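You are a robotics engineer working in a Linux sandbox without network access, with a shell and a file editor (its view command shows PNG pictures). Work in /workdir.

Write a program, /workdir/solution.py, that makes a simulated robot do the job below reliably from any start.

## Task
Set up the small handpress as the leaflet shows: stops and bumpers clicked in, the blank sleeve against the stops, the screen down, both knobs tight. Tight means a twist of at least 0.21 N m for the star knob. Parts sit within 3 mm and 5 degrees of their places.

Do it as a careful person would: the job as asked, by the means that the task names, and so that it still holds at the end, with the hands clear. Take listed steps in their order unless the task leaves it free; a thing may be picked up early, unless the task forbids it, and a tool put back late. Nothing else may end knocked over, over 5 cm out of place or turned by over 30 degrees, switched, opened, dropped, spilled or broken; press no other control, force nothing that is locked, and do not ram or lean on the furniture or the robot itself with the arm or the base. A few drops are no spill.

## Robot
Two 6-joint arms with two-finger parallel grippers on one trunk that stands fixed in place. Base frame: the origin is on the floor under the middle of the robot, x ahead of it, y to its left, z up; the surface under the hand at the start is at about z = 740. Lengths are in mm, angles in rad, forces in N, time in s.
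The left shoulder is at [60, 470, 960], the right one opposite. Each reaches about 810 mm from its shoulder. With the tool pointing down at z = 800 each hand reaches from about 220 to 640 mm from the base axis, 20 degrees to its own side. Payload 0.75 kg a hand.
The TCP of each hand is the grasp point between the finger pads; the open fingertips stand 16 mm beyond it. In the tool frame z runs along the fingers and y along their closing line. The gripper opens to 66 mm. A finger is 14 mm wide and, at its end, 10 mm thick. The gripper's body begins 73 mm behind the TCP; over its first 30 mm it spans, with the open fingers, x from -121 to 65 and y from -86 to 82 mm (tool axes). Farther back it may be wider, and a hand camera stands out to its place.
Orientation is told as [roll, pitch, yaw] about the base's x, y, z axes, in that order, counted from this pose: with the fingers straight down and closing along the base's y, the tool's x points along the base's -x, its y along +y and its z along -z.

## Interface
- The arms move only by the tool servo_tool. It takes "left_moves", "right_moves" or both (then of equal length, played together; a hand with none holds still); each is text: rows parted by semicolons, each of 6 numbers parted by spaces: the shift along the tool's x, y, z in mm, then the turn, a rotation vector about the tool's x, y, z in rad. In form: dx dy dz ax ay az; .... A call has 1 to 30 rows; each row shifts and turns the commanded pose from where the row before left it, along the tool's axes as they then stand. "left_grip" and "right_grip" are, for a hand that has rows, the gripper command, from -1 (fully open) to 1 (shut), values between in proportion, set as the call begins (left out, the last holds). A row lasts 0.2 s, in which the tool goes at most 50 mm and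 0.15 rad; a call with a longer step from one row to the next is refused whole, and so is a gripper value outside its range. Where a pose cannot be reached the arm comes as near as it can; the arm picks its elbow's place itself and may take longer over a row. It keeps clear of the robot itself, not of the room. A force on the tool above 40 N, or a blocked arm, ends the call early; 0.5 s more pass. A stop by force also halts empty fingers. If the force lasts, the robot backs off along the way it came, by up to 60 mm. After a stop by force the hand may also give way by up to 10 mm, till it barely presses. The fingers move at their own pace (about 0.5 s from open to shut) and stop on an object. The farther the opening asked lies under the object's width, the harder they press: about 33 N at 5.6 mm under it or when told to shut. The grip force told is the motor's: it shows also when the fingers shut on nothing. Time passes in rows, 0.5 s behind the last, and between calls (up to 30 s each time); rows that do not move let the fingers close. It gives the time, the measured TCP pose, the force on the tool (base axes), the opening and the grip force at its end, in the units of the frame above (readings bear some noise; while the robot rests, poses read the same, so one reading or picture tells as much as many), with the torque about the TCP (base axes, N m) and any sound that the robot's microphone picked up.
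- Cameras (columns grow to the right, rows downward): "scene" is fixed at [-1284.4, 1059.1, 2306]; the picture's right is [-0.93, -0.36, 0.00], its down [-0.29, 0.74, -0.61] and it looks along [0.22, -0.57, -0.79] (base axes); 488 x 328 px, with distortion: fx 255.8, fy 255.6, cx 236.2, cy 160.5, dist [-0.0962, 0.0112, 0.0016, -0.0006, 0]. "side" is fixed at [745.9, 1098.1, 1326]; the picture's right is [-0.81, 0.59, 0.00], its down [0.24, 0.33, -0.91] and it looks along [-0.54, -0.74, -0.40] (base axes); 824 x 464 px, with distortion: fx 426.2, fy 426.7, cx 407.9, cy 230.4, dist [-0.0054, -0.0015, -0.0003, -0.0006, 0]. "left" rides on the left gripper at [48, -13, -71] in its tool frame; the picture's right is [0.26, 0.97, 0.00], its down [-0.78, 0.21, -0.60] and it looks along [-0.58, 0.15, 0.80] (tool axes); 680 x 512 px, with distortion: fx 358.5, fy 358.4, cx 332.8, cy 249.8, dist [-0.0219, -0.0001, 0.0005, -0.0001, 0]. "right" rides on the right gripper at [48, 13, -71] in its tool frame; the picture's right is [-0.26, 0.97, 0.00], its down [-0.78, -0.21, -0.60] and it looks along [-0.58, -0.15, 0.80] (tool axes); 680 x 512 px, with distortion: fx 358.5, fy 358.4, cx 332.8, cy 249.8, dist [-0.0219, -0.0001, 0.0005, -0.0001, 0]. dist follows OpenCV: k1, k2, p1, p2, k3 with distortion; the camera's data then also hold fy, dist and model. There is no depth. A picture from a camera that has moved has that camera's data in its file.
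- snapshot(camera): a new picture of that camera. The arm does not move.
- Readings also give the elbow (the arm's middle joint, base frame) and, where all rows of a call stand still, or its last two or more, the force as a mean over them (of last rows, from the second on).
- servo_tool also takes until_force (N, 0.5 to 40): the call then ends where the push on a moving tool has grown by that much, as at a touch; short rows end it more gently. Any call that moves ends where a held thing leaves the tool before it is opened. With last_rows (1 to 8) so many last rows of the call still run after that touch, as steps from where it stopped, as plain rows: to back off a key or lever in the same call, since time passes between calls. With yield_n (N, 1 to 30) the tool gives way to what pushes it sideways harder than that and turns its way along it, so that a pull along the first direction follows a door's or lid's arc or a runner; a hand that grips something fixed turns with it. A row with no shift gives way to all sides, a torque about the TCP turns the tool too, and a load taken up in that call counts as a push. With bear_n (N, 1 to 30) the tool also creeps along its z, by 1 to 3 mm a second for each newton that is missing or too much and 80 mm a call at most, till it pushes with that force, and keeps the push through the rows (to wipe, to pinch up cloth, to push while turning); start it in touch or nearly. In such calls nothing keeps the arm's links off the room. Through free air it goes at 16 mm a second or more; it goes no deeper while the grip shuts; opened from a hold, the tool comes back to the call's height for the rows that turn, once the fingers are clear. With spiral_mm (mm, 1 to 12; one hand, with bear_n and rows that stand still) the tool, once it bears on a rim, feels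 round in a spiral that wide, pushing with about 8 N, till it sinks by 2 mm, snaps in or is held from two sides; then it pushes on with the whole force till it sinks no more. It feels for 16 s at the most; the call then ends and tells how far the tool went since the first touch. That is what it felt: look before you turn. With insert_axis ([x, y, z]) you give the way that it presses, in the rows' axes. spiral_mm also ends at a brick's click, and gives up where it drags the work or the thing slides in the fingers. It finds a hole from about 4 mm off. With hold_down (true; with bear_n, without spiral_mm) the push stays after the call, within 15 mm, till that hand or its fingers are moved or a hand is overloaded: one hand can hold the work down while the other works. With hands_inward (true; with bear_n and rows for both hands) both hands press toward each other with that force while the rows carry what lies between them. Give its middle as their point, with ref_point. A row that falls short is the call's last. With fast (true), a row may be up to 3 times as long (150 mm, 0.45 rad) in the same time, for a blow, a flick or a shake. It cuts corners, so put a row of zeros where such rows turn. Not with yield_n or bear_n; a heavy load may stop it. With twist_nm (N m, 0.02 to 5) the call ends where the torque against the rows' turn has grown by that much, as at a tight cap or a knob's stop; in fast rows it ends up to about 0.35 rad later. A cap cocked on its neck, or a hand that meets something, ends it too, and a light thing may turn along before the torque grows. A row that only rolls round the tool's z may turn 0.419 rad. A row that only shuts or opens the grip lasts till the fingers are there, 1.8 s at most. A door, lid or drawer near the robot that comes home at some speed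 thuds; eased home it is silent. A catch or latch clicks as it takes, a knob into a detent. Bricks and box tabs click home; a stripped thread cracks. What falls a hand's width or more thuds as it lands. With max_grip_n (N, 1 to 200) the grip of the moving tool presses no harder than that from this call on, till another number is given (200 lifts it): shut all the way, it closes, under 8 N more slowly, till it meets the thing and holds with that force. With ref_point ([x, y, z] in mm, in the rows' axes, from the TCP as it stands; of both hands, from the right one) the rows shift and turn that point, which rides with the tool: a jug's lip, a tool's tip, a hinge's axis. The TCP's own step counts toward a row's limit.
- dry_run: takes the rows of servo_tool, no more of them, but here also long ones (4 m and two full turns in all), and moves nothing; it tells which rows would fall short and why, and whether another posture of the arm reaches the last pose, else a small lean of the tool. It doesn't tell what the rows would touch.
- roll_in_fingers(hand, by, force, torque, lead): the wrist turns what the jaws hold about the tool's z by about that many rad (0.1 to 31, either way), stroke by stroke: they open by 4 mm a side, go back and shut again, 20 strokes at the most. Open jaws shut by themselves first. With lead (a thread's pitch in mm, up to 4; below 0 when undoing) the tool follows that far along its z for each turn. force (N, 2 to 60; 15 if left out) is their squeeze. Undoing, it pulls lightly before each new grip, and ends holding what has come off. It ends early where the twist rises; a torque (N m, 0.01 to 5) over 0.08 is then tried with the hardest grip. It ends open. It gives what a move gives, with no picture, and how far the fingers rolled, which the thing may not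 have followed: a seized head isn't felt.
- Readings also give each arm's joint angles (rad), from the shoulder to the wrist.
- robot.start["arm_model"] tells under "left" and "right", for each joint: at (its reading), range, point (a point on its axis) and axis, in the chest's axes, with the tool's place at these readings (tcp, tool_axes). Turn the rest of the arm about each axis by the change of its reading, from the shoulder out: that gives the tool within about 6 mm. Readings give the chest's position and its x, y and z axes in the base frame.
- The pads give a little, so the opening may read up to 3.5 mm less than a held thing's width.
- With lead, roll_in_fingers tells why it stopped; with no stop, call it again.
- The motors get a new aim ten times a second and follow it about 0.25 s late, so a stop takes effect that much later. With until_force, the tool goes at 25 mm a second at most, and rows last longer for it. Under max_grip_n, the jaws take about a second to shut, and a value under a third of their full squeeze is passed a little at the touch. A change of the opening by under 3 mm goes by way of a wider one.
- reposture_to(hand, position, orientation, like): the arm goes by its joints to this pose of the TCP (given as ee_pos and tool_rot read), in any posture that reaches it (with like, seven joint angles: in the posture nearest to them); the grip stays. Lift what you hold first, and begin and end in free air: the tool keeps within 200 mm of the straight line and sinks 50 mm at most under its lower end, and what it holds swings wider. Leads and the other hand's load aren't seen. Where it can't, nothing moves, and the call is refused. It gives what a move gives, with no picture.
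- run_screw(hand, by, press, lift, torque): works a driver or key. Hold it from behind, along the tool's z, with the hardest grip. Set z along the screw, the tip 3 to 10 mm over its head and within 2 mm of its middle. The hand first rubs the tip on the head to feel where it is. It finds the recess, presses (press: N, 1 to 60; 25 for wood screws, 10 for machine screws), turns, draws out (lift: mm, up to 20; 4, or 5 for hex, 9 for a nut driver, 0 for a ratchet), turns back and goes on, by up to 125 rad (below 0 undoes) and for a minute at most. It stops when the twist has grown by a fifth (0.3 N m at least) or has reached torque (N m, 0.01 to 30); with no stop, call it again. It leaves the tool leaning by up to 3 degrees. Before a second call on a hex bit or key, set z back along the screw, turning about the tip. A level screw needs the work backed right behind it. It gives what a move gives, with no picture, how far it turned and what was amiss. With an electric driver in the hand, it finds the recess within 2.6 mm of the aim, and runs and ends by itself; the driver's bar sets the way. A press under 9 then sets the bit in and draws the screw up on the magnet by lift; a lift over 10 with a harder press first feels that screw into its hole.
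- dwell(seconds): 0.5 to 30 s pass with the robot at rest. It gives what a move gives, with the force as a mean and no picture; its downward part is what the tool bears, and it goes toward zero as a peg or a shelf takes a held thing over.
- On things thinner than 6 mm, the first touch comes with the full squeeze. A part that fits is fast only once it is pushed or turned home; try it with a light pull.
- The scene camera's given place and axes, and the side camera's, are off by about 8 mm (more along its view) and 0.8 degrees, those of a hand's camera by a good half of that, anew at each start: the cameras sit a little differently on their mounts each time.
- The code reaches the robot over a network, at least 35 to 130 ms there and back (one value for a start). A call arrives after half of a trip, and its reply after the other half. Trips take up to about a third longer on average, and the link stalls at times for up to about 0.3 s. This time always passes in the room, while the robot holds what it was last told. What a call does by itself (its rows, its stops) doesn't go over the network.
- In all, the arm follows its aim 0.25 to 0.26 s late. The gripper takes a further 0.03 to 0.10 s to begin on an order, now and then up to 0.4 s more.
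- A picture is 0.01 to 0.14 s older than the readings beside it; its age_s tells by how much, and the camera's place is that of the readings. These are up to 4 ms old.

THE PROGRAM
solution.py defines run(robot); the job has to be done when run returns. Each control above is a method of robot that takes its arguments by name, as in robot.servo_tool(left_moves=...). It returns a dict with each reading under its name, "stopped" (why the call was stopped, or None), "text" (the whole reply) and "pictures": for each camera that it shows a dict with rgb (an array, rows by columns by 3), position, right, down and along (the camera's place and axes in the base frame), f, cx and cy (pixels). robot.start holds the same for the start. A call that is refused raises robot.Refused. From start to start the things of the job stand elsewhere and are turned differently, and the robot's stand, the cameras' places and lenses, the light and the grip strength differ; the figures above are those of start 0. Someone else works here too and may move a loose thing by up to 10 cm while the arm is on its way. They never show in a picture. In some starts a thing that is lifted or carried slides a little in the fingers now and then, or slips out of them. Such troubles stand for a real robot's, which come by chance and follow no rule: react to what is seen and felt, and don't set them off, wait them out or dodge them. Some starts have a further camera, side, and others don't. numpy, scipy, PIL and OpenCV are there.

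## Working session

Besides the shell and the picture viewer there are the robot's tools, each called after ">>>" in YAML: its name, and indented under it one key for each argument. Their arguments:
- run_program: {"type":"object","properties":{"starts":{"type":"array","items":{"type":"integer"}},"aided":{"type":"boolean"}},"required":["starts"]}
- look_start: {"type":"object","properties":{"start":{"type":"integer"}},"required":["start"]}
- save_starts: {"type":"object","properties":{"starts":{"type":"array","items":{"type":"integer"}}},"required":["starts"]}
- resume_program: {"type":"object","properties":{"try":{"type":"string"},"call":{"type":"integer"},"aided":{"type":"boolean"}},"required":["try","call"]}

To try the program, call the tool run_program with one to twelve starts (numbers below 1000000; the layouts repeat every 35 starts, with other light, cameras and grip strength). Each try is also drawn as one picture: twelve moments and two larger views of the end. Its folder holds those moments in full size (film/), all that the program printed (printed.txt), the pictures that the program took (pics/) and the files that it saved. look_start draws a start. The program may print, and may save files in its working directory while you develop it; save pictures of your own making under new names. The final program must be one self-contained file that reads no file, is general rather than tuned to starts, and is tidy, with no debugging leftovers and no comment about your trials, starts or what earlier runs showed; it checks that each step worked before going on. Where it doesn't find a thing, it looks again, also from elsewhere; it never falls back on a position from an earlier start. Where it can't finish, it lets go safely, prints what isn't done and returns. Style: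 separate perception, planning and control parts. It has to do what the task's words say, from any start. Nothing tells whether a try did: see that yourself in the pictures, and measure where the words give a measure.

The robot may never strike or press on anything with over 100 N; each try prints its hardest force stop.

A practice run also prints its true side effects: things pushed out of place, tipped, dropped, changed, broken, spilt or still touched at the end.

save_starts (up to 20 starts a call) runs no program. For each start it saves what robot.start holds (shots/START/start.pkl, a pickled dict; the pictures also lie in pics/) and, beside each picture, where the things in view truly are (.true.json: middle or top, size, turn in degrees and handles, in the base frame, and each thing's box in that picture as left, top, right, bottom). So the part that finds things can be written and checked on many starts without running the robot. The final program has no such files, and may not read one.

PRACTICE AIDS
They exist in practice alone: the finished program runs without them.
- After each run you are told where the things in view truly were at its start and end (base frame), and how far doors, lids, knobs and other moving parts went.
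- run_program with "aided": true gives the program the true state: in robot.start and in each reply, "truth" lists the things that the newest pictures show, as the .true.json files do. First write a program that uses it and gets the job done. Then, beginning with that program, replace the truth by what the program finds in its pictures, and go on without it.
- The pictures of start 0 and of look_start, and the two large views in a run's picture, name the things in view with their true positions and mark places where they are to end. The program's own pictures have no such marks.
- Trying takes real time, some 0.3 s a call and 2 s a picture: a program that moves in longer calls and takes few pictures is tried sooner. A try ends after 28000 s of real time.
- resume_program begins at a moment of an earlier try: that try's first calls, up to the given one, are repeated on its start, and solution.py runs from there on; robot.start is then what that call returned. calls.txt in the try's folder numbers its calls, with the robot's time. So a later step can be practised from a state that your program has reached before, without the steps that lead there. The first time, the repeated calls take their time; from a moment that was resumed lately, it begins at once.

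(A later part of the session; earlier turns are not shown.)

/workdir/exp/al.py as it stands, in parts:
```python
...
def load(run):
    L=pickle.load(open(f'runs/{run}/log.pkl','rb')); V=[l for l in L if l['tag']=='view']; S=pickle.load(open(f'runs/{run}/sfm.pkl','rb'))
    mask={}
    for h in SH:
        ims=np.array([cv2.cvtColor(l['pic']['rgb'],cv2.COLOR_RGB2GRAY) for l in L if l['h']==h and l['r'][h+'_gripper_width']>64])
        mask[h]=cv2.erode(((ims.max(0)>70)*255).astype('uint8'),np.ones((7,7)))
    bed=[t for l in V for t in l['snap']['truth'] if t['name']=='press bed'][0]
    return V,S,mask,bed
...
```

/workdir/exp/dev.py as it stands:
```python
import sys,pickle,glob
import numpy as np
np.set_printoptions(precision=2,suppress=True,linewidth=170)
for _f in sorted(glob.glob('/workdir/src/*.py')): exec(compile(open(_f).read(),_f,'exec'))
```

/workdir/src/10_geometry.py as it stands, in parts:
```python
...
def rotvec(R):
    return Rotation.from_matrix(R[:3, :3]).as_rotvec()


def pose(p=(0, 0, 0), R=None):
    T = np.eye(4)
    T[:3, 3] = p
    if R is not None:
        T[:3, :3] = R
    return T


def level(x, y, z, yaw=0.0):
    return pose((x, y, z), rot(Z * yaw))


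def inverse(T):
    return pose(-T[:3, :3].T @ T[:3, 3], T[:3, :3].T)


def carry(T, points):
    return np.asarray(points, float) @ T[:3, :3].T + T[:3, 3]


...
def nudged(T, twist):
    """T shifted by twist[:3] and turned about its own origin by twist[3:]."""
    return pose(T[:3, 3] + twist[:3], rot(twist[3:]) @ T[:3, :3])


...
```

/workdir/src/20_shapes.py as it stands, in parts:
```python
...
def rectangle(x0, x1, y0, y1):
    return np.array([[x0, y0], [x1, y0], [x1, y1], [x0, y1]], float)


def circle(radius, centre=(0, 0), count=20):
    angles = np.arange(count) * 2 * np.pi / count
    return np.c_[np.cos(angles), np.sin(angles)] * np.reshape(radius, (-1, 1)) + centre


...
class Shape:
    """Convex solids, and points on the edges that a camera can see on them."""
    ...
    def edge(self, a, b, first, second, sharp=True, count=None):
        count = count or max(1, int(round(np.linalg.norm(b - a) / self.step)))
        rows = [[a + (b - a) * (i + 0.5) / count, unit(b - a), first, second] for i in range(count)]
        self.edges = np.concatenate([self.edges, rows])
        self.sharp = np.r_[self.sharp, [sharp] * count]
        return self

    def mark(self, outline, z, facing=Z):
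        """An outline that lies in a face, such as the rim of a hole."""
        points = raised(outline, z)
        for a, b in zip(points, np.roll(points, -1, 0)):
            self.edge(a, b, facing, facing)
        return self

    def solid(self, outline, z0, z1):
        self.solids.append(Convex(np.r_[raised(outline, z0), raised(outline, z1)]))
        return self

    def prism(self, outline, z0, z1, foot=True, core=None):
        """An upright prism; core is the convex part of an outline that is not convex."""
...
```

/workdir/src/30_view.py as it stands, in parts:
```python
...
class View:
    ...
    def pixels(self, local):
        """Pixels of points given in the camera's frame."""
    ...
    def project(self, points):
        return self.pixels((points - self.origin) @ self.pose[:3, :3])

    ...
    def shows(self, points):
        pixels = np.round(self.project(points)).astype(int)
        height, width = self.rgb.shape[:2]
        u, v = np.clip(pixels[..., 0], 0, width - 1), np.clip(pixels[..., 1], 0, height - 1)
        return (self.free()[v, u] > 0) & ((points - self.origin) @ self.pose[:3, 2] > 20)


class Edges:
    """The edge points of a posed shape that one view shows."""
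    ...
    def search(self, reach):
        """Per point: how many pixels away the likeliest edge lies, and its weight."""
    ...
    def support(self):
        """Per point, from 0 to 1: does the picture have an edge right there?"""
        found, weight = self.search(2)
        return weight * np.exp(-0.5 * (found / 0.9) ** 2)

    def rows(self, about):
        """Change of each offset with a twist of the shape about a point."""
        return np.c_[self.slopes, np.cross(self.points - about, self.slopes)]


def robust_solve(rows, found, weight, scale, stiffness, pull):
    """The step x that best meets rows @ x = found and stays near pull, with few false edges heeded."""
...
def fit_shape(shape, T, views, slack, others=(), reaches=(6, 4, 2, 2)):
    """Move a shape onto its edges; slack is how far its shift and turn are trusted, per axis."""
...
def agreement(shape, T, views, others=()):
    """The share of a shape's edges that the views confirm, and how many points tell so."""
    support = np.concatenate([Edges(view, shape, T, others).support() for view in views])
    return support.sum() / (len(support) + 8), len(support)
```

View /workdir/v/a.png

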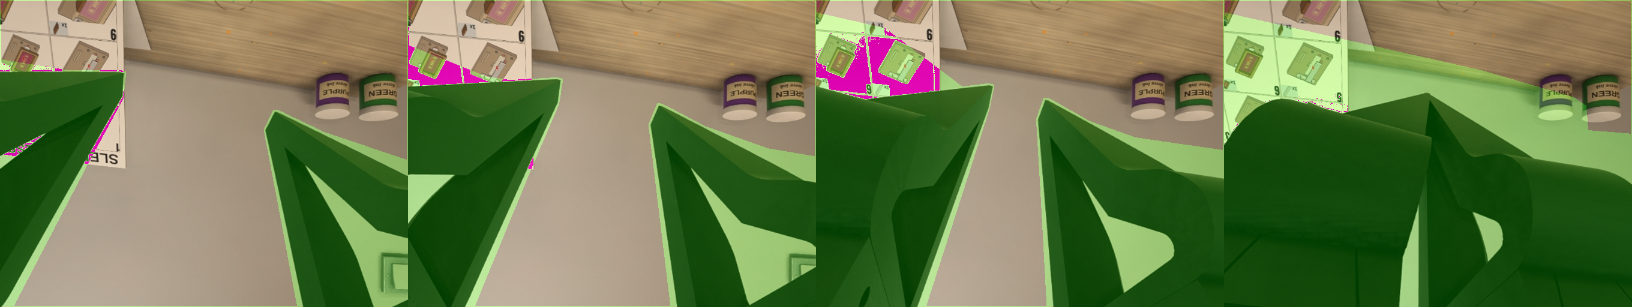

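```bash
cd /workdir; cat > exp/fitp.py <<'E'
exec(open('/workdir/exp/dev.py').read())
RUNS=['006_start1','006_start12','006_start21','006_start5']
def ld(run): return pickle.load(open(f'/workdir/runs/{run}/cal.pkl','rb'))
def overlay(view,items,size=300,pad=1.25,others=(),draw=True):
    sh,T=items[0]; u=view.project(carry(T,sh.edges[:,0])); c=(u.max(0)+u.min(0))/2; r=max(12,(u.max(0)-u.min(0)).max()/2*pad); s=size/2/r
    M=np.array([[-s,0,size/2+s*c[0]],[0,-s,size/2+s*c[1]]]); im=cv2.warpAffine(view.rgb[:,:,::-1],M,(size,size),flags=cv2.INTER_CUBIC)
    im=(255*(im/255.)**0.7).astype('uint8')
    for sh,T in items if draw else ():
        e=Edges(view,sh,T,others)
        if len(e.index):
          for p,w in zip(e.pixels@M[:,:2].T+M[:,2],e.support()): cv2.circle(im,(int(round(p[0]*16)),int(round(p[1]*16))),14,(0,255,0) if w>.4 else (255,0,255),-1,cv2.LINE_AA,4)
    return im
def grid(ims,cols,f='/workdir/v/a.png'):
    ims=list(ims); ims+=[0*ims[0]]*(-len(ims)%cols); cv2.imwrite(f,np.vstack([np.hstack(ims[i:i+cols]) for i in range(0,len(ims),cols)]))
def closest(views,shape,T,n):
    P=carry(T,shape.edges[:,0]); return sorted([v for v in views if v.shows(P).mean()>.6],key=lambda v:np.linalg.norm(v.origin-P.mean(0)))[:n]
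def fitparams(make,par,inst,slack,reaches=(6,4,3,2,2,2,2),fixed=()):
    """inst: list of [views,T]"""
    keys=[k for k in par if k not in fixed]
    for reach in reaches:
        sh=make(**par); dP=[]
        for k in keys:
            e2=make(**{**par,k:par[k]+1e-4}).edges; dP.append((e2[:,0]-sh.edges[:,0])/1e-4 if e2.shape==sh.edges.shape else 0*sh.edges[:,0])
        dP=np.array(dP); R=[];F=[]
        for i,(views,T) in enumerate(inst):
            for v in views:
                e=Edges(v,sh,T)
                if not len(e.index): continue
                r=np.zeros((len(e.index),len(keys)+6*len(inst))); r[:,:len(keys)]=np.einsum('knj,nj->nk',dP[:,e.index]@T[:3,:3].T,e.slopes); r[:,len(keys)+6*i:][:,:6]=e.rows(T[:3,3]); R.append(r);F.append(e.search(reach))
        f,w=np.concatenate(F,1); st=np.r_[np.full(len(keys),.3),np.tile(1/np.array(slack)**2,len(inst))]
        d=robust_solve(np.concatenate(R),f,w,.4*reach,st,0*st)
        for k,x in zip(keys,d): par[k]+=x
        for i,I in enumerate(inst): I[1]=nudged(I[1],d[len(keys)+6*i:][:6])
    print({k:round(float(v),2) for k,v in par.items()},'agree',[round(agreement(make(**par),T,v)[0],2) for v,T in inst]); return make(**par)
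E
cat > exp/g_bed.py <<'E'
exec(open('/workdir/exp/fitp.py').read())
def make(rx0,rx1,ry0,ry1,nx0,nx1,ny0,ny1,ax,ay,bx,cx,by,ro,ri,ux,uy0,uy1,ur,kx0,kx1,ky0,ky1,kz,sx0,sx1,sy0,sy1,px0,px1,py0,py1,pz,tx,ty0,ty1,tr,tz):
    s=Shape(8.03); s.mark(rectangle(-180,180,-120,120),0)
    s.mark(np.array([[rx0,ry0],[nx0,ry0],[nx0,ny0],[nx1,ny0],[nx1,ry0],[rx1,ry0],[rx1,ry1],[nx1,ry1],[nx1,ny1],[nx0,ny1],[nx0,ry1],[rx0,ry1]]),0)
    for c in ((ax,ay),(bx,by),(cx,by)): s.mark(circle(ro,c,12),0).mark(circle(ri,c,12),0)
    for c in ((ux,uy0),(ux,uy1)): s.mark(circle(ur,c,12),0)
    s.prism(rectangle(kx0,kx1,ky0,ky1),0,kz).mark(rectangle(sx0,sx1,sy0,sy1),kz)
    s.mark(rectangle(px0,px1,py0,py1),pz).solid(rectangle(px0,px1,py0,py1),2,pz)
    s.step=3.03
    for y in (ty0,ty1): s.prism(circle(tr,(tx,y),16),pz,tz,foot=False)
    return s
par=dict(rx0=-136.,rx1=116.,ry0=0.,ry1=50.,nx0=-30.,nx1=10.,ny0=-21.,ny1=71.,ax=-146.5,ay=25.,bx=-95.,cx=75.,by=58.,ro=6.7,ri=4.2,ux=-154.,uy0=-39.,uy1=89.,ur=5.2,kx0=-118.,kx1=-2.,ky0=-104.,ky1=-80.,kz=12.,sx0=-107.,sx1=-13.,sy0=-96.,sy1=-88.,px0=122.,px1=162.,py0=-50.,py1=100.,pz=8.,tx=142.,ty0=-24.,ty1=74.,tr=3.5,tz=42.)
inst=[]
for run in RUNS:
    E,views,truth,*_=ld(run); t=[t for t in truth if t['name']=='press bed'][0]; T=level(*t['centre'][:2],770,(t['yaw']+90)*DEG)
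    views=views[:12]+views[16:28]; T=fit_shape(make(**par),T,views,[5,5,5,.01,.01,.03],reaches=(16,12,8,6,4,2)); inst.append([views,T])
sh=fitparams(make,par,inst,[5,5,5,.01,.01,.03],reaches=(8,6,6,4,4,3,2,2,2))
for v,T in inst: print(T[:3,3],rotvec(T)/DEG)
pickle.dump([T for v,T in inst],open('exp/beds.pkl','wb'))
H=Shape(8).mark(rectangle(125,170,-50,100),20); K=Shape(8).mark(rectangle(-118,0,-104,-80),10)
grid([overlay(v,[(S,T),(sh,T)],440,1.1) for S,k in ((H,0),(H,1),(K,3)) for views,T in inst[k:k+1] for v in closest(views,S,T,2)],3)
E
python3 exp/g_bed.py
```

```text
{'rx0': -136.5, 'rx1': 116.33, 'ry0': -0.5, 'ry1': 50.44, 'nx0': -29.86, 'nx1': 9.77, 'ny0': -20.83, 'ny1': 70.8, 'ax': -146.67, 'ay': 25.12, 'bx': -95.05, 'cx': 75.17, 'by': 58.58, 'ro': 3.77, 'ri': 3.77, 'ux': -154.07, 'uy0': -38.88, 'uy1': 89.02, 'ur': 5.0, 'kx0': -118.04, 'kx1': -2.06, 'ky0': -103.92, 'ky1': -75.96, 'kz': 11.91, 'sx0': -107.8, 'sx1': -12.29, 'sy0': -94.04, 'sy1': -85.89, 'px0': 121.78, 'px1': 163.11, 'py0': -50.04, 'py1': 100.2, 'pz': 5.73, 'tx': 139.01, 'ty0': -23.01, 'ty1': 72.99, 'tr': 2.77, 'tz': 41.13} agree [np.float64(0.84), np.float64(0.87), np.float64(0.81), np.float64(0.86)]
[472.6  -47.58 768.65] [0.16 0.09 0.58]
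[526.05 -34.14 771.47] [   0.29   -0.11 -174.57]
[520.64  -1.8  768.09] [-0.08  0.18 -0.21]
[466.96  -1.49 769.4 ] [ 0.02  0.05 -0.42]
```

View /workdir/v/a.png

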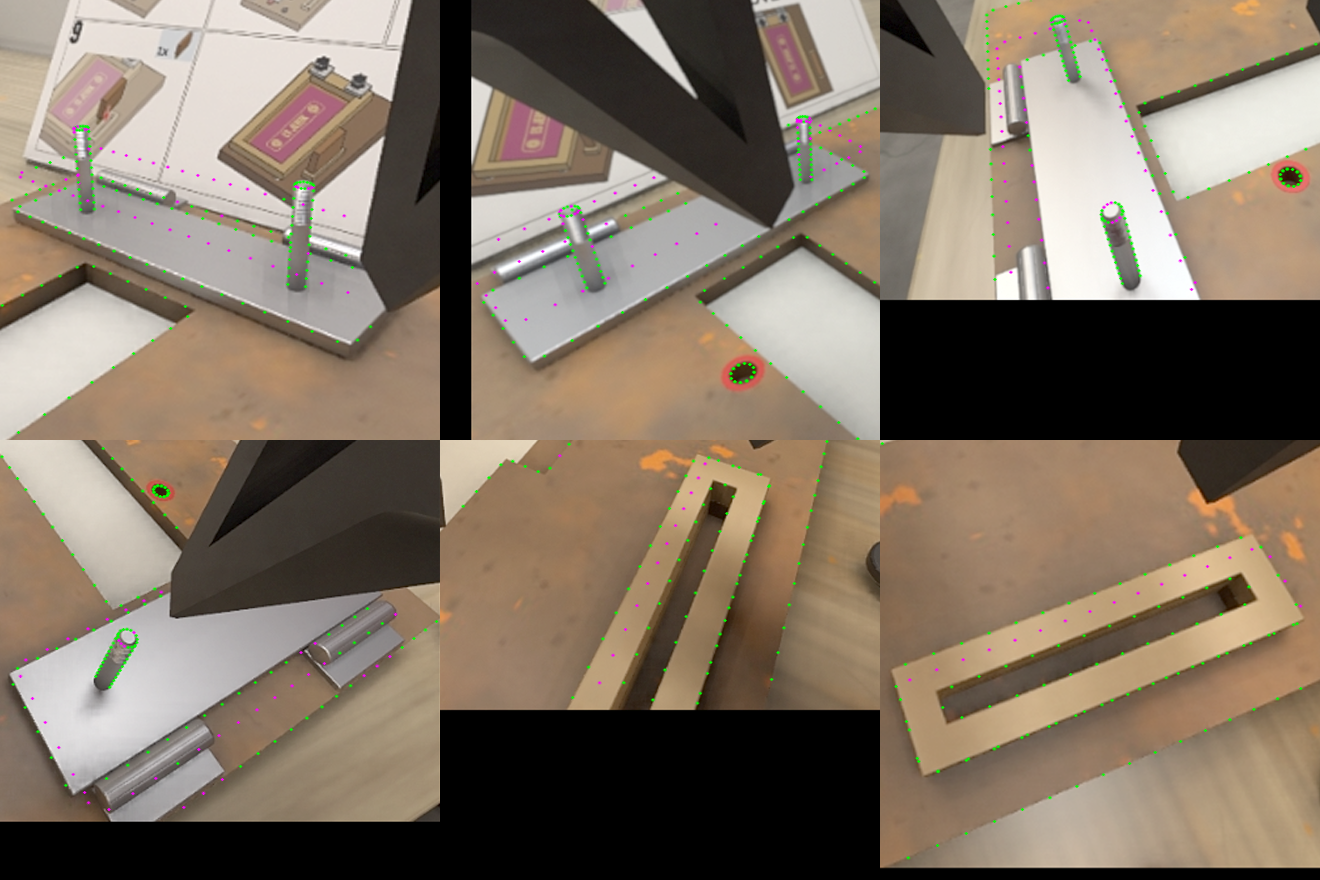

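```bash
cd /workdir; cat > exp/g_parts.py <<'E'
exec(open('/workdir/exp/fitp.py').read())
beds=pickle.load(open('exp/beds.pkl','rb')); D=[]
for run,Tb in zip(RUNS,beds):
    E,views,truth,*_=ld(run); t=[t for t in truth if t['name']=='press bed'][0]; T=level(*t['centre'][:2],770,(t['yaw']+90)*DEG)
    D.append((views,truth,Tb@inverse(T)))
def insts(name,ok=lambda t:True,flip=lambda t:np.eye(3),n=6,shape=None):
    out=[]
    for views,truth,W in D:
        for t in truth:
            if t['name']==name and ok(t):
                T=W@pose(t['centre'],rot(Z*t['yaw']*DEG)@flip(t)); v=closest(views,shape,T,n)
                if len(v)>=2: out.append([v,T])
    return out
ims=[]
def do(name,make,par,ok=lambda t:True,fixed=(),slack=[3,3,3,.01,.01,.03],flip=lambda t:np.eye(3),show=2,pad=1.3):
    I=insts(name,ok,flip,shape=make(**par)); print(name,len(I))
    for i in I: i[1]=fit_shape(make(**par),i[1],i[0],slack,reaches=(8,6,4))
    sh=fitparams(make,par,I,slack,fixed=fixed,reaches=(5,4,3,2,2,2)); print('  z',[round(T[2,3],1) for v,T in I])
    I.sort(key=lambda i:np.linalg.norm(i[0][0].origin-i[1][:3,3]))
    for v,T in I[:show]: ims.append(overlay(v[0],[(sh,T)],330,pad))
def screen(wx,wy0,wy1,hx,hy,hr,mz):
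    return Shape(8.03).prism(rectangle(-80,80,-160,160),-10,10).mark(rectangle(-wx,wx,wy0,wy1),10).mark(circle(hr,(hx,hy),10),10).mark(circle(hr,(-hx,hy),10),10)
if __name__=='__main__':
  do('sleeve screen',screen,dict(wx=56.,wy0=-136.,wy1=124.,hx=48.,hy=144.,hr=4.,mz=0.),pad=1.05)
  do('glass platen',lambda a,b,c:Shape(8.03).prism(rectangle(-a,a,-b,b),-c,c),dict(a=25.,b=126.,c=4.5),pad=1.05,show=1)
  do('blank sleeve',lambda a,b,c:Shape(8.03).prism(rectangle(-a,a,-b,b),-c,c),dict(a=125.,b=22.,c=1.5),pad=1.05,show=1)
  do('small squeegee',lambda a,b,z0,hx,hy,h0,h1:Shape(5.03).prism(rectangle(-a,a,-b,b),z0,36.5).prism(rectangle(-hx,hx,-hy,hy),h0,h1),dict(a=47.,b=9.,z0=-15.,hx=58.,hy=14.,h0=-39.,h1=-18.))
  peg=lambda r,h,s:Shape(3.03).prism(circle(r),6.5-h,6.5).prism(circle(s,count=12),-6.5,6.5-h)
  do('register stop',peg,dict(r=11.,h=4.,s=4.),lambda t:t['tilt']==0)
  do('register stop',peg,dict(r=11.,h=4.,s=4.),lambda t:t['tilt']==180,flip=lambda t:rot(X*np.pi))
  peg=lambda r,h,s:Shape(3.03).prism(circle(r),7-h,7).prism(circle(s,count=12),-7,7-h)
  do('screen bumper',peg,dict(r=10.,h=6.,s=5.),lambda t:t['tilt']==0)
  def knob(r,a,h,s,ph):
    an=np.arange(36)*np.pi/18; return Shape(3.03).prism(circle(r+a*np.cos(6*an+ph),count=36),11.5-h,11.5,core=circle(r-a)).prism(circle(s,count=12),-11.5,11.5-h)
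  do('star knob',knob,dict(r=15.,a=1.6,h=13.,s=8.,ph=0.),slack=[3,3,3,.01,.01,.01],show=4)
  grid(ims,4)
E
python3 exp/g_parts.py 2>&1 | sed 's/np.float64//g'
```

```text
sleeve screen 3
{'wx': 57.57, 'wy0': -137.13, 'wy1': 127.69, 'hx': 47.74, 'hy': 143.71, 'hr': 3.66, 'mz': 0.0} agree [(0.87), (0.79), (0.75)]
  z [(767.9), (769.2), (765.2)]
glass platen 4
{'a': 24.77, 'b': 125.89, 'c': 3.84} agree [(0.84), (0.84), (0.85), (0.89)]
  z [(761.9), (764.5), (760.3), (761.7)]
blank sleeve 4
{'a': 125.9, 'b': 22.08, 'c': 0.04} agree [(0.76), (0.68), (0.92), (0.8)]
  z [(758.0), (763.8), (758.5), (758.9)]
small squeegee 4
{'a': 44.48, 'b': 8.88, 'z0': -15.09, 'hx': 59.78, 'hy': 14.23, 'h0': -37.41, 'h1': -17.41} agree [(0.82), (0.79), (0.81), (0.79)]
  z [(783.6), (788.9), (783.8), (785.2)]
register stop 9
{'r': 10.68, 'h': 0.12, 's': 1.14} agree [(0.49), (0.55), (0.47), (0.52), (0.49), (0.49), (0.43), (0.52), (0.46)]
  z [(744.5), (747.0), (747.4), (747.4), (744.6), (744.8), (746.1), (745.2), (758.5)]
register stop 3
{'r': 10.83, 'h': 4.94, 's': 3.83} agree [(0.64), (0.67), (0.64)]
  z [(752.6), (752.1), (744.9)]
screen bumper 8
{'r': 9.72, 'h': 4.78, 's': 3.42} agree [(0.77), (0.82), (0.73), (0.84), (0.63), (0.78), (0.85), (0.74)]
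  z [(758.5), (745.0), (762.4), (748.7), (758.6), (745.1), (746.2), (759.7)]
star knob 7
{'r': 14.59, 'a': 1.74, 'h': 12.49, 's': 7.41, 'ph': 0.02} agree [(0.68), (0.68), (0.68), (0.64), (0.68), (0.65), (0.69)]
  z [(757.0), (757.0), (760.9), (760.7), (757.8), (757.0), (758.9)]
```

View /workdir/v/a.png

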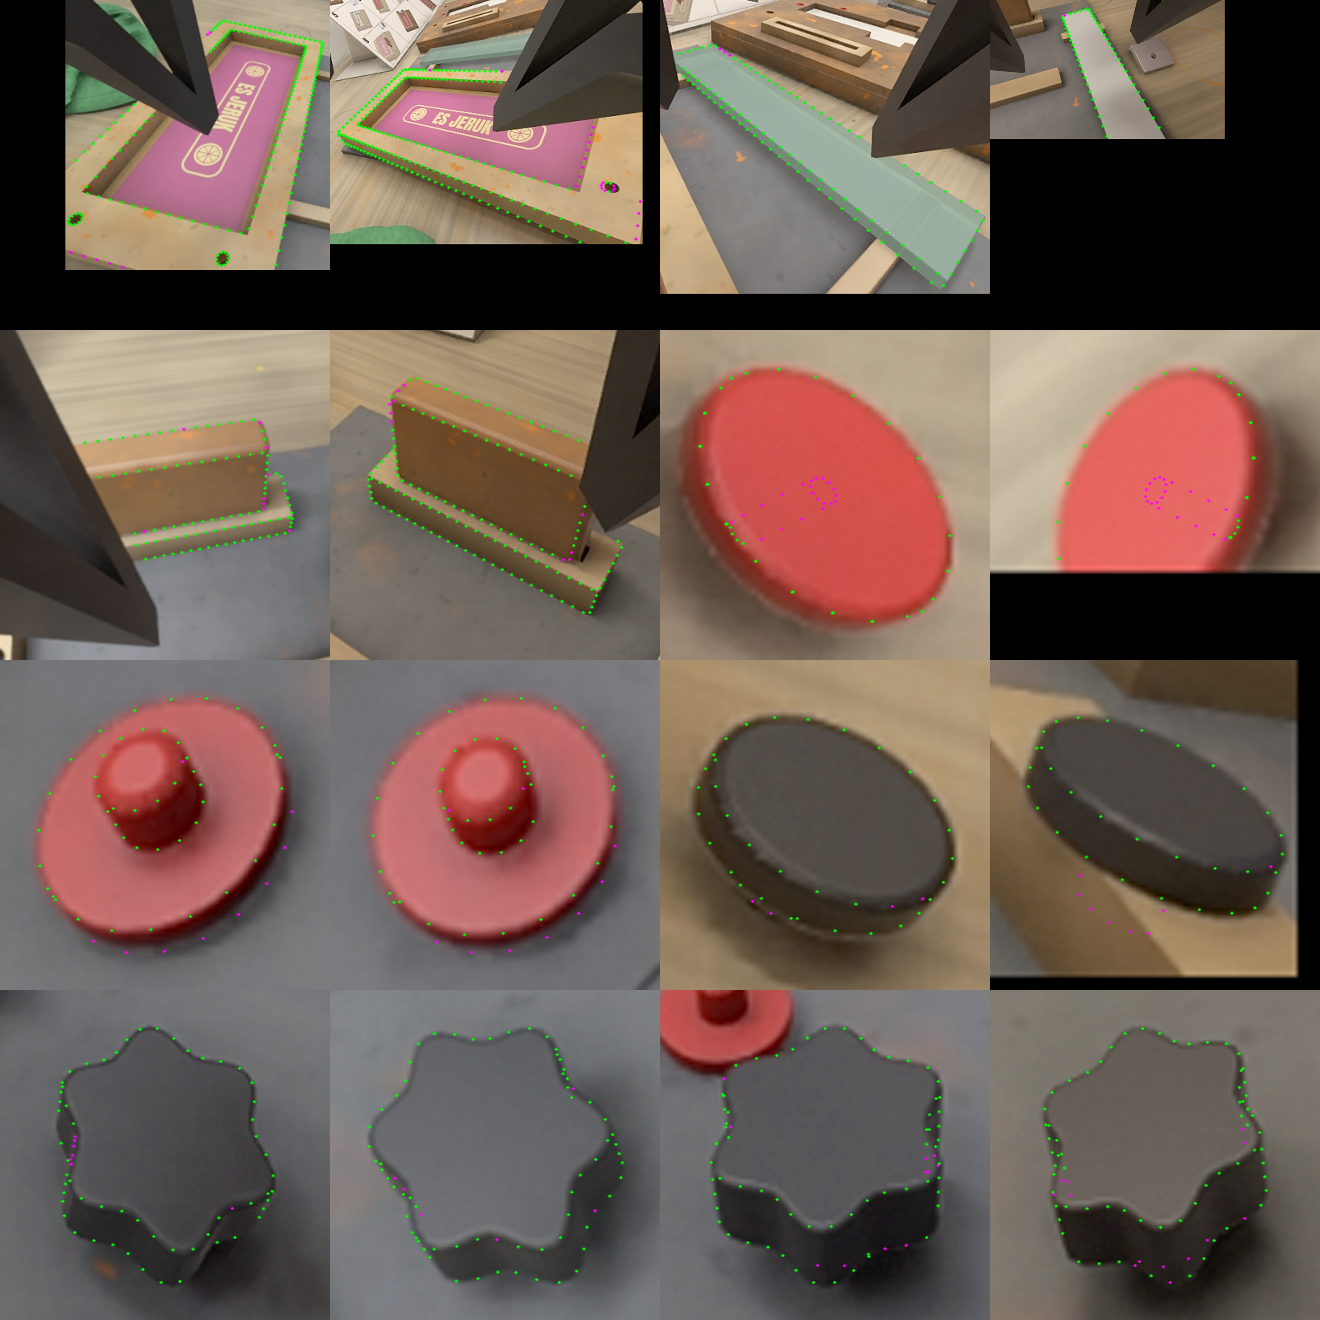

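```bash
cd /workdir
cat > exp/g_jaw.py <<'E'
exec(open('/workdir/exp/g_parts.py').read().split("if __name__")[0])
B=Shape(4).prism(rectangle(-21,21,-18,18),-8,8)
for views,truth,W in D:
    for t in truth:
        if t['name']=='clamp jaw':
            T=W@pose(t['centre'],rot(Z*t['yaw']*DEG)); vs=closest(views,B,T,3); print(t['centre'],t['yaw'],t['tilt'],len(vs))
            for v in vs[:2]:
                im=overlay(v,[(B,T),(Shape(2).edge(0*X,X*25,Z,Z).edge(Y*20,Y*25,Z,Z),T)],260,1.1,draw=False); 
                cv2.putText(im,'%d'%t['tilt'],(5,15),0,.5,(0,255,255)); ims.append(im)
grid(ims,5)
E
python3 exp/g_jaw.py
```

```text
[540.0, -375.0, 752.0] 178.0 14 3
[506.0, -544.0, 744.0] -5.0 14 3
[650.0, -236.0, 744.0] -11.0 14 3
[598.0, -401.0, 752.0] -172.0 14 3
[488.0, -351.0, 752.0] 16.0 14 3
[336.0, -343.0, 749.0] -68.0 28 1
[415.0, -262.0, 752.0] -148.0 14 3
[488.0, -476.0, 744.0] -91.0 14 3
```

View /workdir/v/a.png

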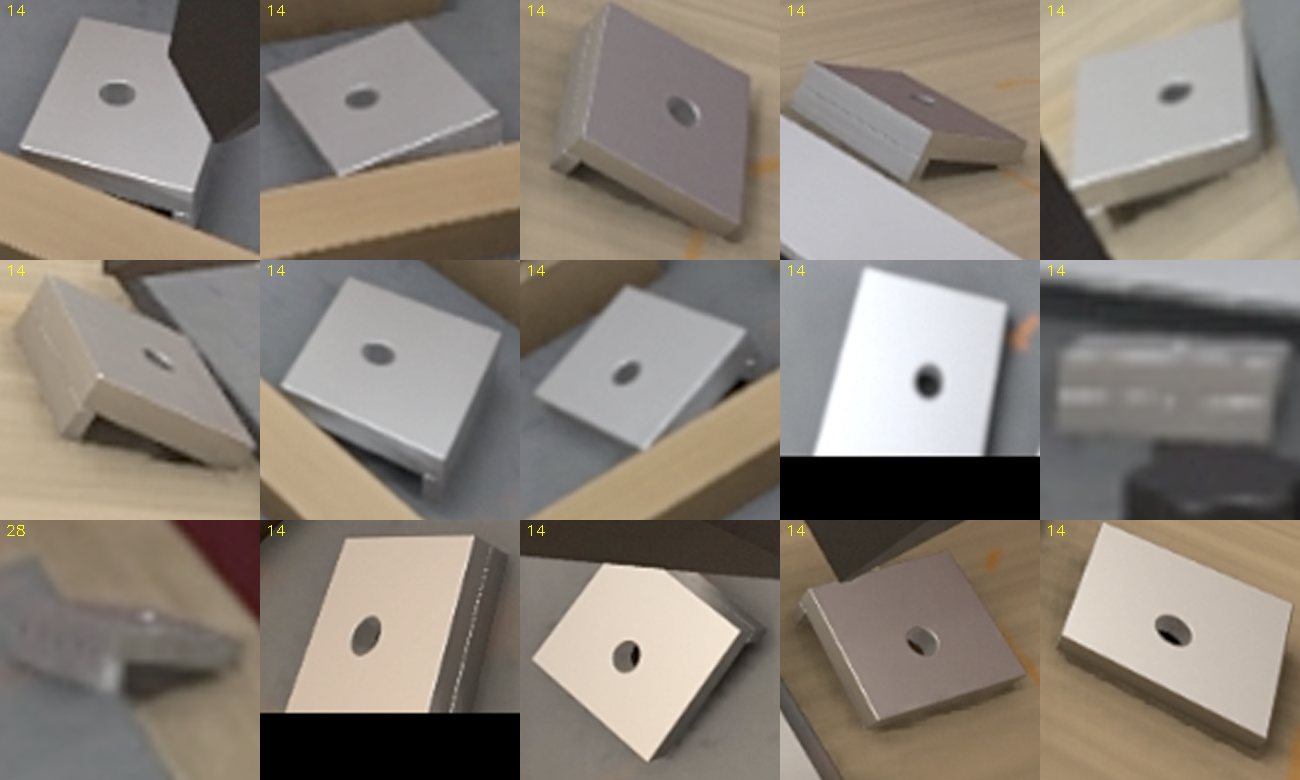

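```bash
cd /workdir; ls; wc -l src/* exp/*.py
```

```text
exp
mont.py
pics
runs
shots
solution.py
src
start0
v
   26 src/00_head.py
  162 src/10_geometry.py
   69 src/20_shapes.py
   15 src/21_hand.py
  165 src/30_view.py
  164 src/31_calib.py
   53 exp/al.py
   14 exp/al2.py
   33 exp/armerr.py
   48 exp/base0.py
   26 exp/cal1.py
    4 exp/dev.py
   30 exp/e1.py
   29 exp/e2.py
   22 exp/fing.py
   35 exp/fing2.py
   34 exp/fitp.py
   21 exp/g_bed.py
   10 exp/g_jaw.py
   36 exp/g_parts.py
   66 exp/sfm.py
 1062 total
```

```bash
cd /workdir; cat src/00_head.py src/10_geometry.py src/20_shapes.py src/21_hand.py
```

```text
"""Set up the sleeve handpress in the order of its leaflet.

Parts of this file: geometry and kinematics, models of the things, perception,
planning, control, and the steps of the job. Lengths are in mm, angles in rad,
and poses are 4 x 4 matrices in the base frame unless a name says otherwise.
"""
import itertools

import cv2
import numpy as np
from scipy import sparse
from scipy.sparse.linalg import spsolve
from scipy.spatial import ConvexHull
from scipy.spatial.transform import Rotation

cv2.setNumThreads(1)

HANDS = ("left", "right")
DEG = np.pi / 180
X, Y, Z = np.eye(3)


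class Failure(Exception):
    """A step did not work out."""


# ----------------------------------------------------------------------------
# Geometry
# ----------------------------------------------------------------------------

def unit(v):
    v = np.asarray(v, float)
    return v / np.maximum(np.linalg.norm(v, axis=-1, keepdims=True), 1e-12)


def wrap(angle):
    return (angle + np.pi) % (2 * np.pi) - np.pi


def rot(vector):
    return cv2.Rodrigues(np.asarray(vector, float))[0]


def rotvec(R):
    return Rotation.from_matrix(R[:3, :3]).as_rotvec()


def pose(p=(0, 0, 0), R=None):
    T = np.eye(4)
    T[:3, 3] = p
    if R is not None:
        T[:3, :3] = R
    return T


def level(x, y, z, yaw=0.0):
    return pose((x, y, z), rot(Z * yaw))


def inverse(T):
    return pose(-T[:3, :3].T @ T[:3, 3], T[:3, :3].T)


def carry(T, points):
    return np.asarray(points, float) @ T[:3, :3].T + T[:3, 3]


def shifted(T, shift):
    return pose(T[:3, 3] + shift, T[:3, :3])


def turned(T, vector, point):
    """T turned by a rotation vector about a point."""
    R = rot(vector)
    return pose(point + R @ (T[:3, 3] - point), R @ T[:3, :3])


def nudged(T, twist):
    """T shifted by twist[:3] and turned about its own origin by twist[3:]."""
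    return pose(T[:3, 3] + twist[:3], rot(twist[3:]) @ T[:3, :3])


def twist_between(A, B):
    return np.r_[B[:3, 3] - A[:3, 3], rotvec(B[:3, :3] @ A[:3, :3].T)]


def yaw_of(T):
    return np.arctan2(T[1, 0] - T[0, 1], T[0, 0] + T[1, 1])


def tilt_of(T):
    return np.arccos(np.clip(T[2, 2], -1, 1))


def gap(A, B):
    return np.linalg.norm(A[:3, 3] - B[:3, 3])


class Convex:
    """A convex solid: the points with normals @ point <= limits."""

    def __init__(self, corners):
        hull = ConvexHull(corners)
        planes = np.unique(np.round(hull.equations, 5), axis=0)
        self.normals, self.limits = planes[:, :3], -planes[:, 3]
        self.corners = hull.points[hull.vertices]

    def distance(self, points):
        """Height of points over the nearest face; below zero inside."""
        return (points @ self.normals.T - self.limits).max(-1)

    def hides(self, points, eye, grow=-0.2):
        """Which points does the solid cover, seen from the eye?"""
        start = self.normals @ eye - self.limits - grow
        slope = (points - eye) @ self.normals.T
        cross = -start / np.where(np.abs(slope) < 1e-9, 1e-9, slope)
        enter = np.where(slope <= -1e-9, cross, 0).max(1)
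        leave = np.where(slope > -1e-9, cross, 1).min(1)
        return enter < leave


# ----------------------------------------------------------------------------
# Kinematics
# ----------------------------------------------------------------------------

class Chain:
    """A six-joint arm whose last three axes meet in the wrist."""

    JOINTS = [0, 1, 3, 4, 5, 6]

    def __init__(self, model, chest):
        T = np.eye(4)
        axes, points = [], []
        for j in self.JOINTS:
            axis, point = np.array(model["axis"][j]), np.array(model["point"][j])
            axes.append(T[:3, :3] @ axis)
            points.append(carry(T, point))
            T = T @ turned(np.eye(4), -unit(axis) * model["at"][j], point)
        self.sign = np.sign(axes[0][2])
        self.shoulder = points[1] + chest
        self.upper = (points[2] - points[1]) * [1, 0, 1]
        self.forearm = np.linalg.norm(points[4] - points[2])
        self.hand = np.linalg.norm(carry(T, model["tcp"]) - points[4])
        self.low, self.high = np.array(model["range"])[self.JOINTS].T

    def joints(self, q):
        """Axes and points of the joints, and the tool's pose."""
        R, point, axes, points = np.eye(3), self.shoulder, [], []
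        links = (0 * Z, self.upper, self.forearm * Z, 0 * Z, 0 * Z, self.hand * Z)
        for angle, axis, link in zip(q, (self.sign * Z, Y, Y, self.sign * Z, Y, self.sign * Z), links):
            axes.append(R @ axis)
            points.append(point)
            R = R @ rot(axis * angle)
            point = point + R @ link
        return np.array(axes), np.array(points), pose(point, R)

    def forward(self, q):
        return self.joints(q)[2]

    def jacobian(self, q, point):
        """Shift of a point that rides with the tool, and its turn, per joint."""
        axes, points, _ = self.joints(q)
        return np.c_[np.cross(axes, point - points), axes].T

    def solve(self, T):
        """Joint angles with the elbow up and the wrist bent down; None out of reach."""
        wrist = T[:3, 3] - self.hand * T[:3, 2] - self.shoulder
        upper, kink = np.linalg.norm(self.upper), np.arctan2(self.upper[0], self.upper[2])
        cosine = (wrist @ wrist - upper ** 2 - self.forearm ** 2) / (2 * upper * self.forearm)
        if abs(cosine) > 1:
            return None
        bend, waist = np.arccos(cosine), np.arctan2(wrist[1], wrist[0])
        lift = (np.arctan2(np.hypot(wrist[0], wrist[1]), wrist[2]) - kink
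                - np.arctan2(self.forearm * np.sin(bend), upper + self.forearm * cosine))
        M = (rot(Z * waist) @ rot(Y * (lift + bend + kink))).T @ T[:3, :3]
        return np.array([self.sign * waist, lift, bend + kink,
                         self.sign * np.arctan2(M[1, 2], M[0, 2]), np.arccos(np.clip(M[2, 2], -1, 1)),
                         self.sign * np.arctan2(M[2, 1], -M[2, 0])])


DOWN = np.diag([-1.0, 1.0, -1.0])


def tool_axes(heading, tilt=0.0, roll=0.0):
    """Fingers down, then tilted toward the heading, then rolled about themselves."""
    return rot(Z * heading) @ rot(-Y * tilt) @ DOWN @ rot(Z * roll)


# ----------------------------------------------------------------------------
# Models of the things
# ----------------------------------------------------------------------------

def rectangle(x0, x1, y0, y1):
    return np.array([[x0, y0], [x1, y0], [x1, y1], [x0, y1]], float)


def circle(radius, centre=(0, 0), count=20):
    angles = np.arange(count) * 2 * np.pi / count
    return np.c_[np.cos(angles), np.sin(angles)] * np.reshape(radius, (-1, 1)) + centre


def raised(outline, z):
    return np.c_[outline, np.full(len(outline), float(z))]


class Shape:
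    """Convex solids, and points on the edges that a camera can see on them."""

    def __init__(self, step):
        self.step = step
        self.solids = []
        self.edges = np.zeros((0, 4, 3))    # point, tangent, normals of the two faces
        self.sharp = np.zeros(0, bool)      # the others show only as a silhouette

    def edge(self, a, b, first, second, sharp=True, count=None):
        count = count or max(1, int(round(np.linalg.norm(b - a) / self.step)))
        rows = [[a + (b - a) * (i + 0.5) / count, unit(b - a), first, second] for i in range(count)]
        self.edges = np.concatenate([self.edges, rows])
        self.sharp = np.r_[self.sharp, [sharp] * count]
        return self

    def mark(self, outline, z, facing=Z):
        """An outline that lies in a face, such as the rim of a hole."""
        points = raised(outline, z)
        for a, b in zip(points, np.roll(points, -1, 0)):
            self.edge(a, b, facing, facing)
        return self

    def solid(self, outline, z0, z1):
        self.solids.append(Convex(np.r_[raised(outline, z0), raised(outline, z1)]))
        return self

    def prism(self, outline, z0, z1, foot=True, core=None):
        """An upright prism; core is the convex part of an outline that is not convex."""
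        low, high = raised(outline, z0), raised(outline, z1)
        sides = unit(np.cross(np.roll(low, -1, 0) - low, Z))
        for i, side in enumerate(sides):
            j = (i + 1) % len(sides)
            self.edge(high[i], high[j], Z, side)
            if foot:
                self.edge(low[i], low[j], -Z, side)
            self.edge(low[j], high[j], side, sides[j], sharp=side @ sides[j] < 0.5)
        return self.solid(outline if core is None else core, z0, z1)

    def corners(self):
        return np.concatenate([solid.corners for solid in self.solids])

    def distance(self, points):
        return np.min([solid.distance(points) for solid in self.solids], 0)

    def facing(self, eye):
        """Which edge points are turned toward an eye, given in the shape's frame."""
        sight = unit(eye - self.edges[:, 0])
        first, second = (self.edges[:, 2] * sight).sum(1), (self.edges[:, 3] * sight).sum(1)
        return np.where(self.sharp, np.maximum(first, second) > 0.12, first * second < 0)


# A finger, with y counted outward from its pad.
FINGER = [
    Convex([[-2.4, 0, 16.6], [7.7, 0, 17.6], [-2.4, 2, 16.6], [7.7, 2, 17.6], [-14, 2.5, -15], [17, 1.5, -15],
            [-11, 14, -15], [14, 16, -15]]),
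    Convex([[-14, 2.5, -15], [17, 1.5, -15], [-11, 14, -15], [14, 16, -15], [-30, 6, -60], [30, 1, -50],
            [-26, 34, -60], [26, 32, -45], [26, 1, -39]]),
    Convex([[26, 1, -39], [26, 42, -39], [31, 1, -50], [31, 56, -50], [39, 4, -62], [39, 56, -62], [39, 4, -75],
            [39, 56, -75], [-30, 6, -60], [-30, 6, -75], [-26, 56, -60], [-26, 56, -75], [14, 42, -39]]),
]
# Corners of the line that a finger's silhouette follows in its own camera.
FINGER_LINE = np.array([[-20.13, 4.94, -33.4], [-2.27, -0.02, 16.62], [7.69, 0.36, 18.1], [12.19, 11.91, -5.9]])
FINGERTIP = np.array([2.7, 0.0, 16.5])
FULL_OPENING = 66.0
```

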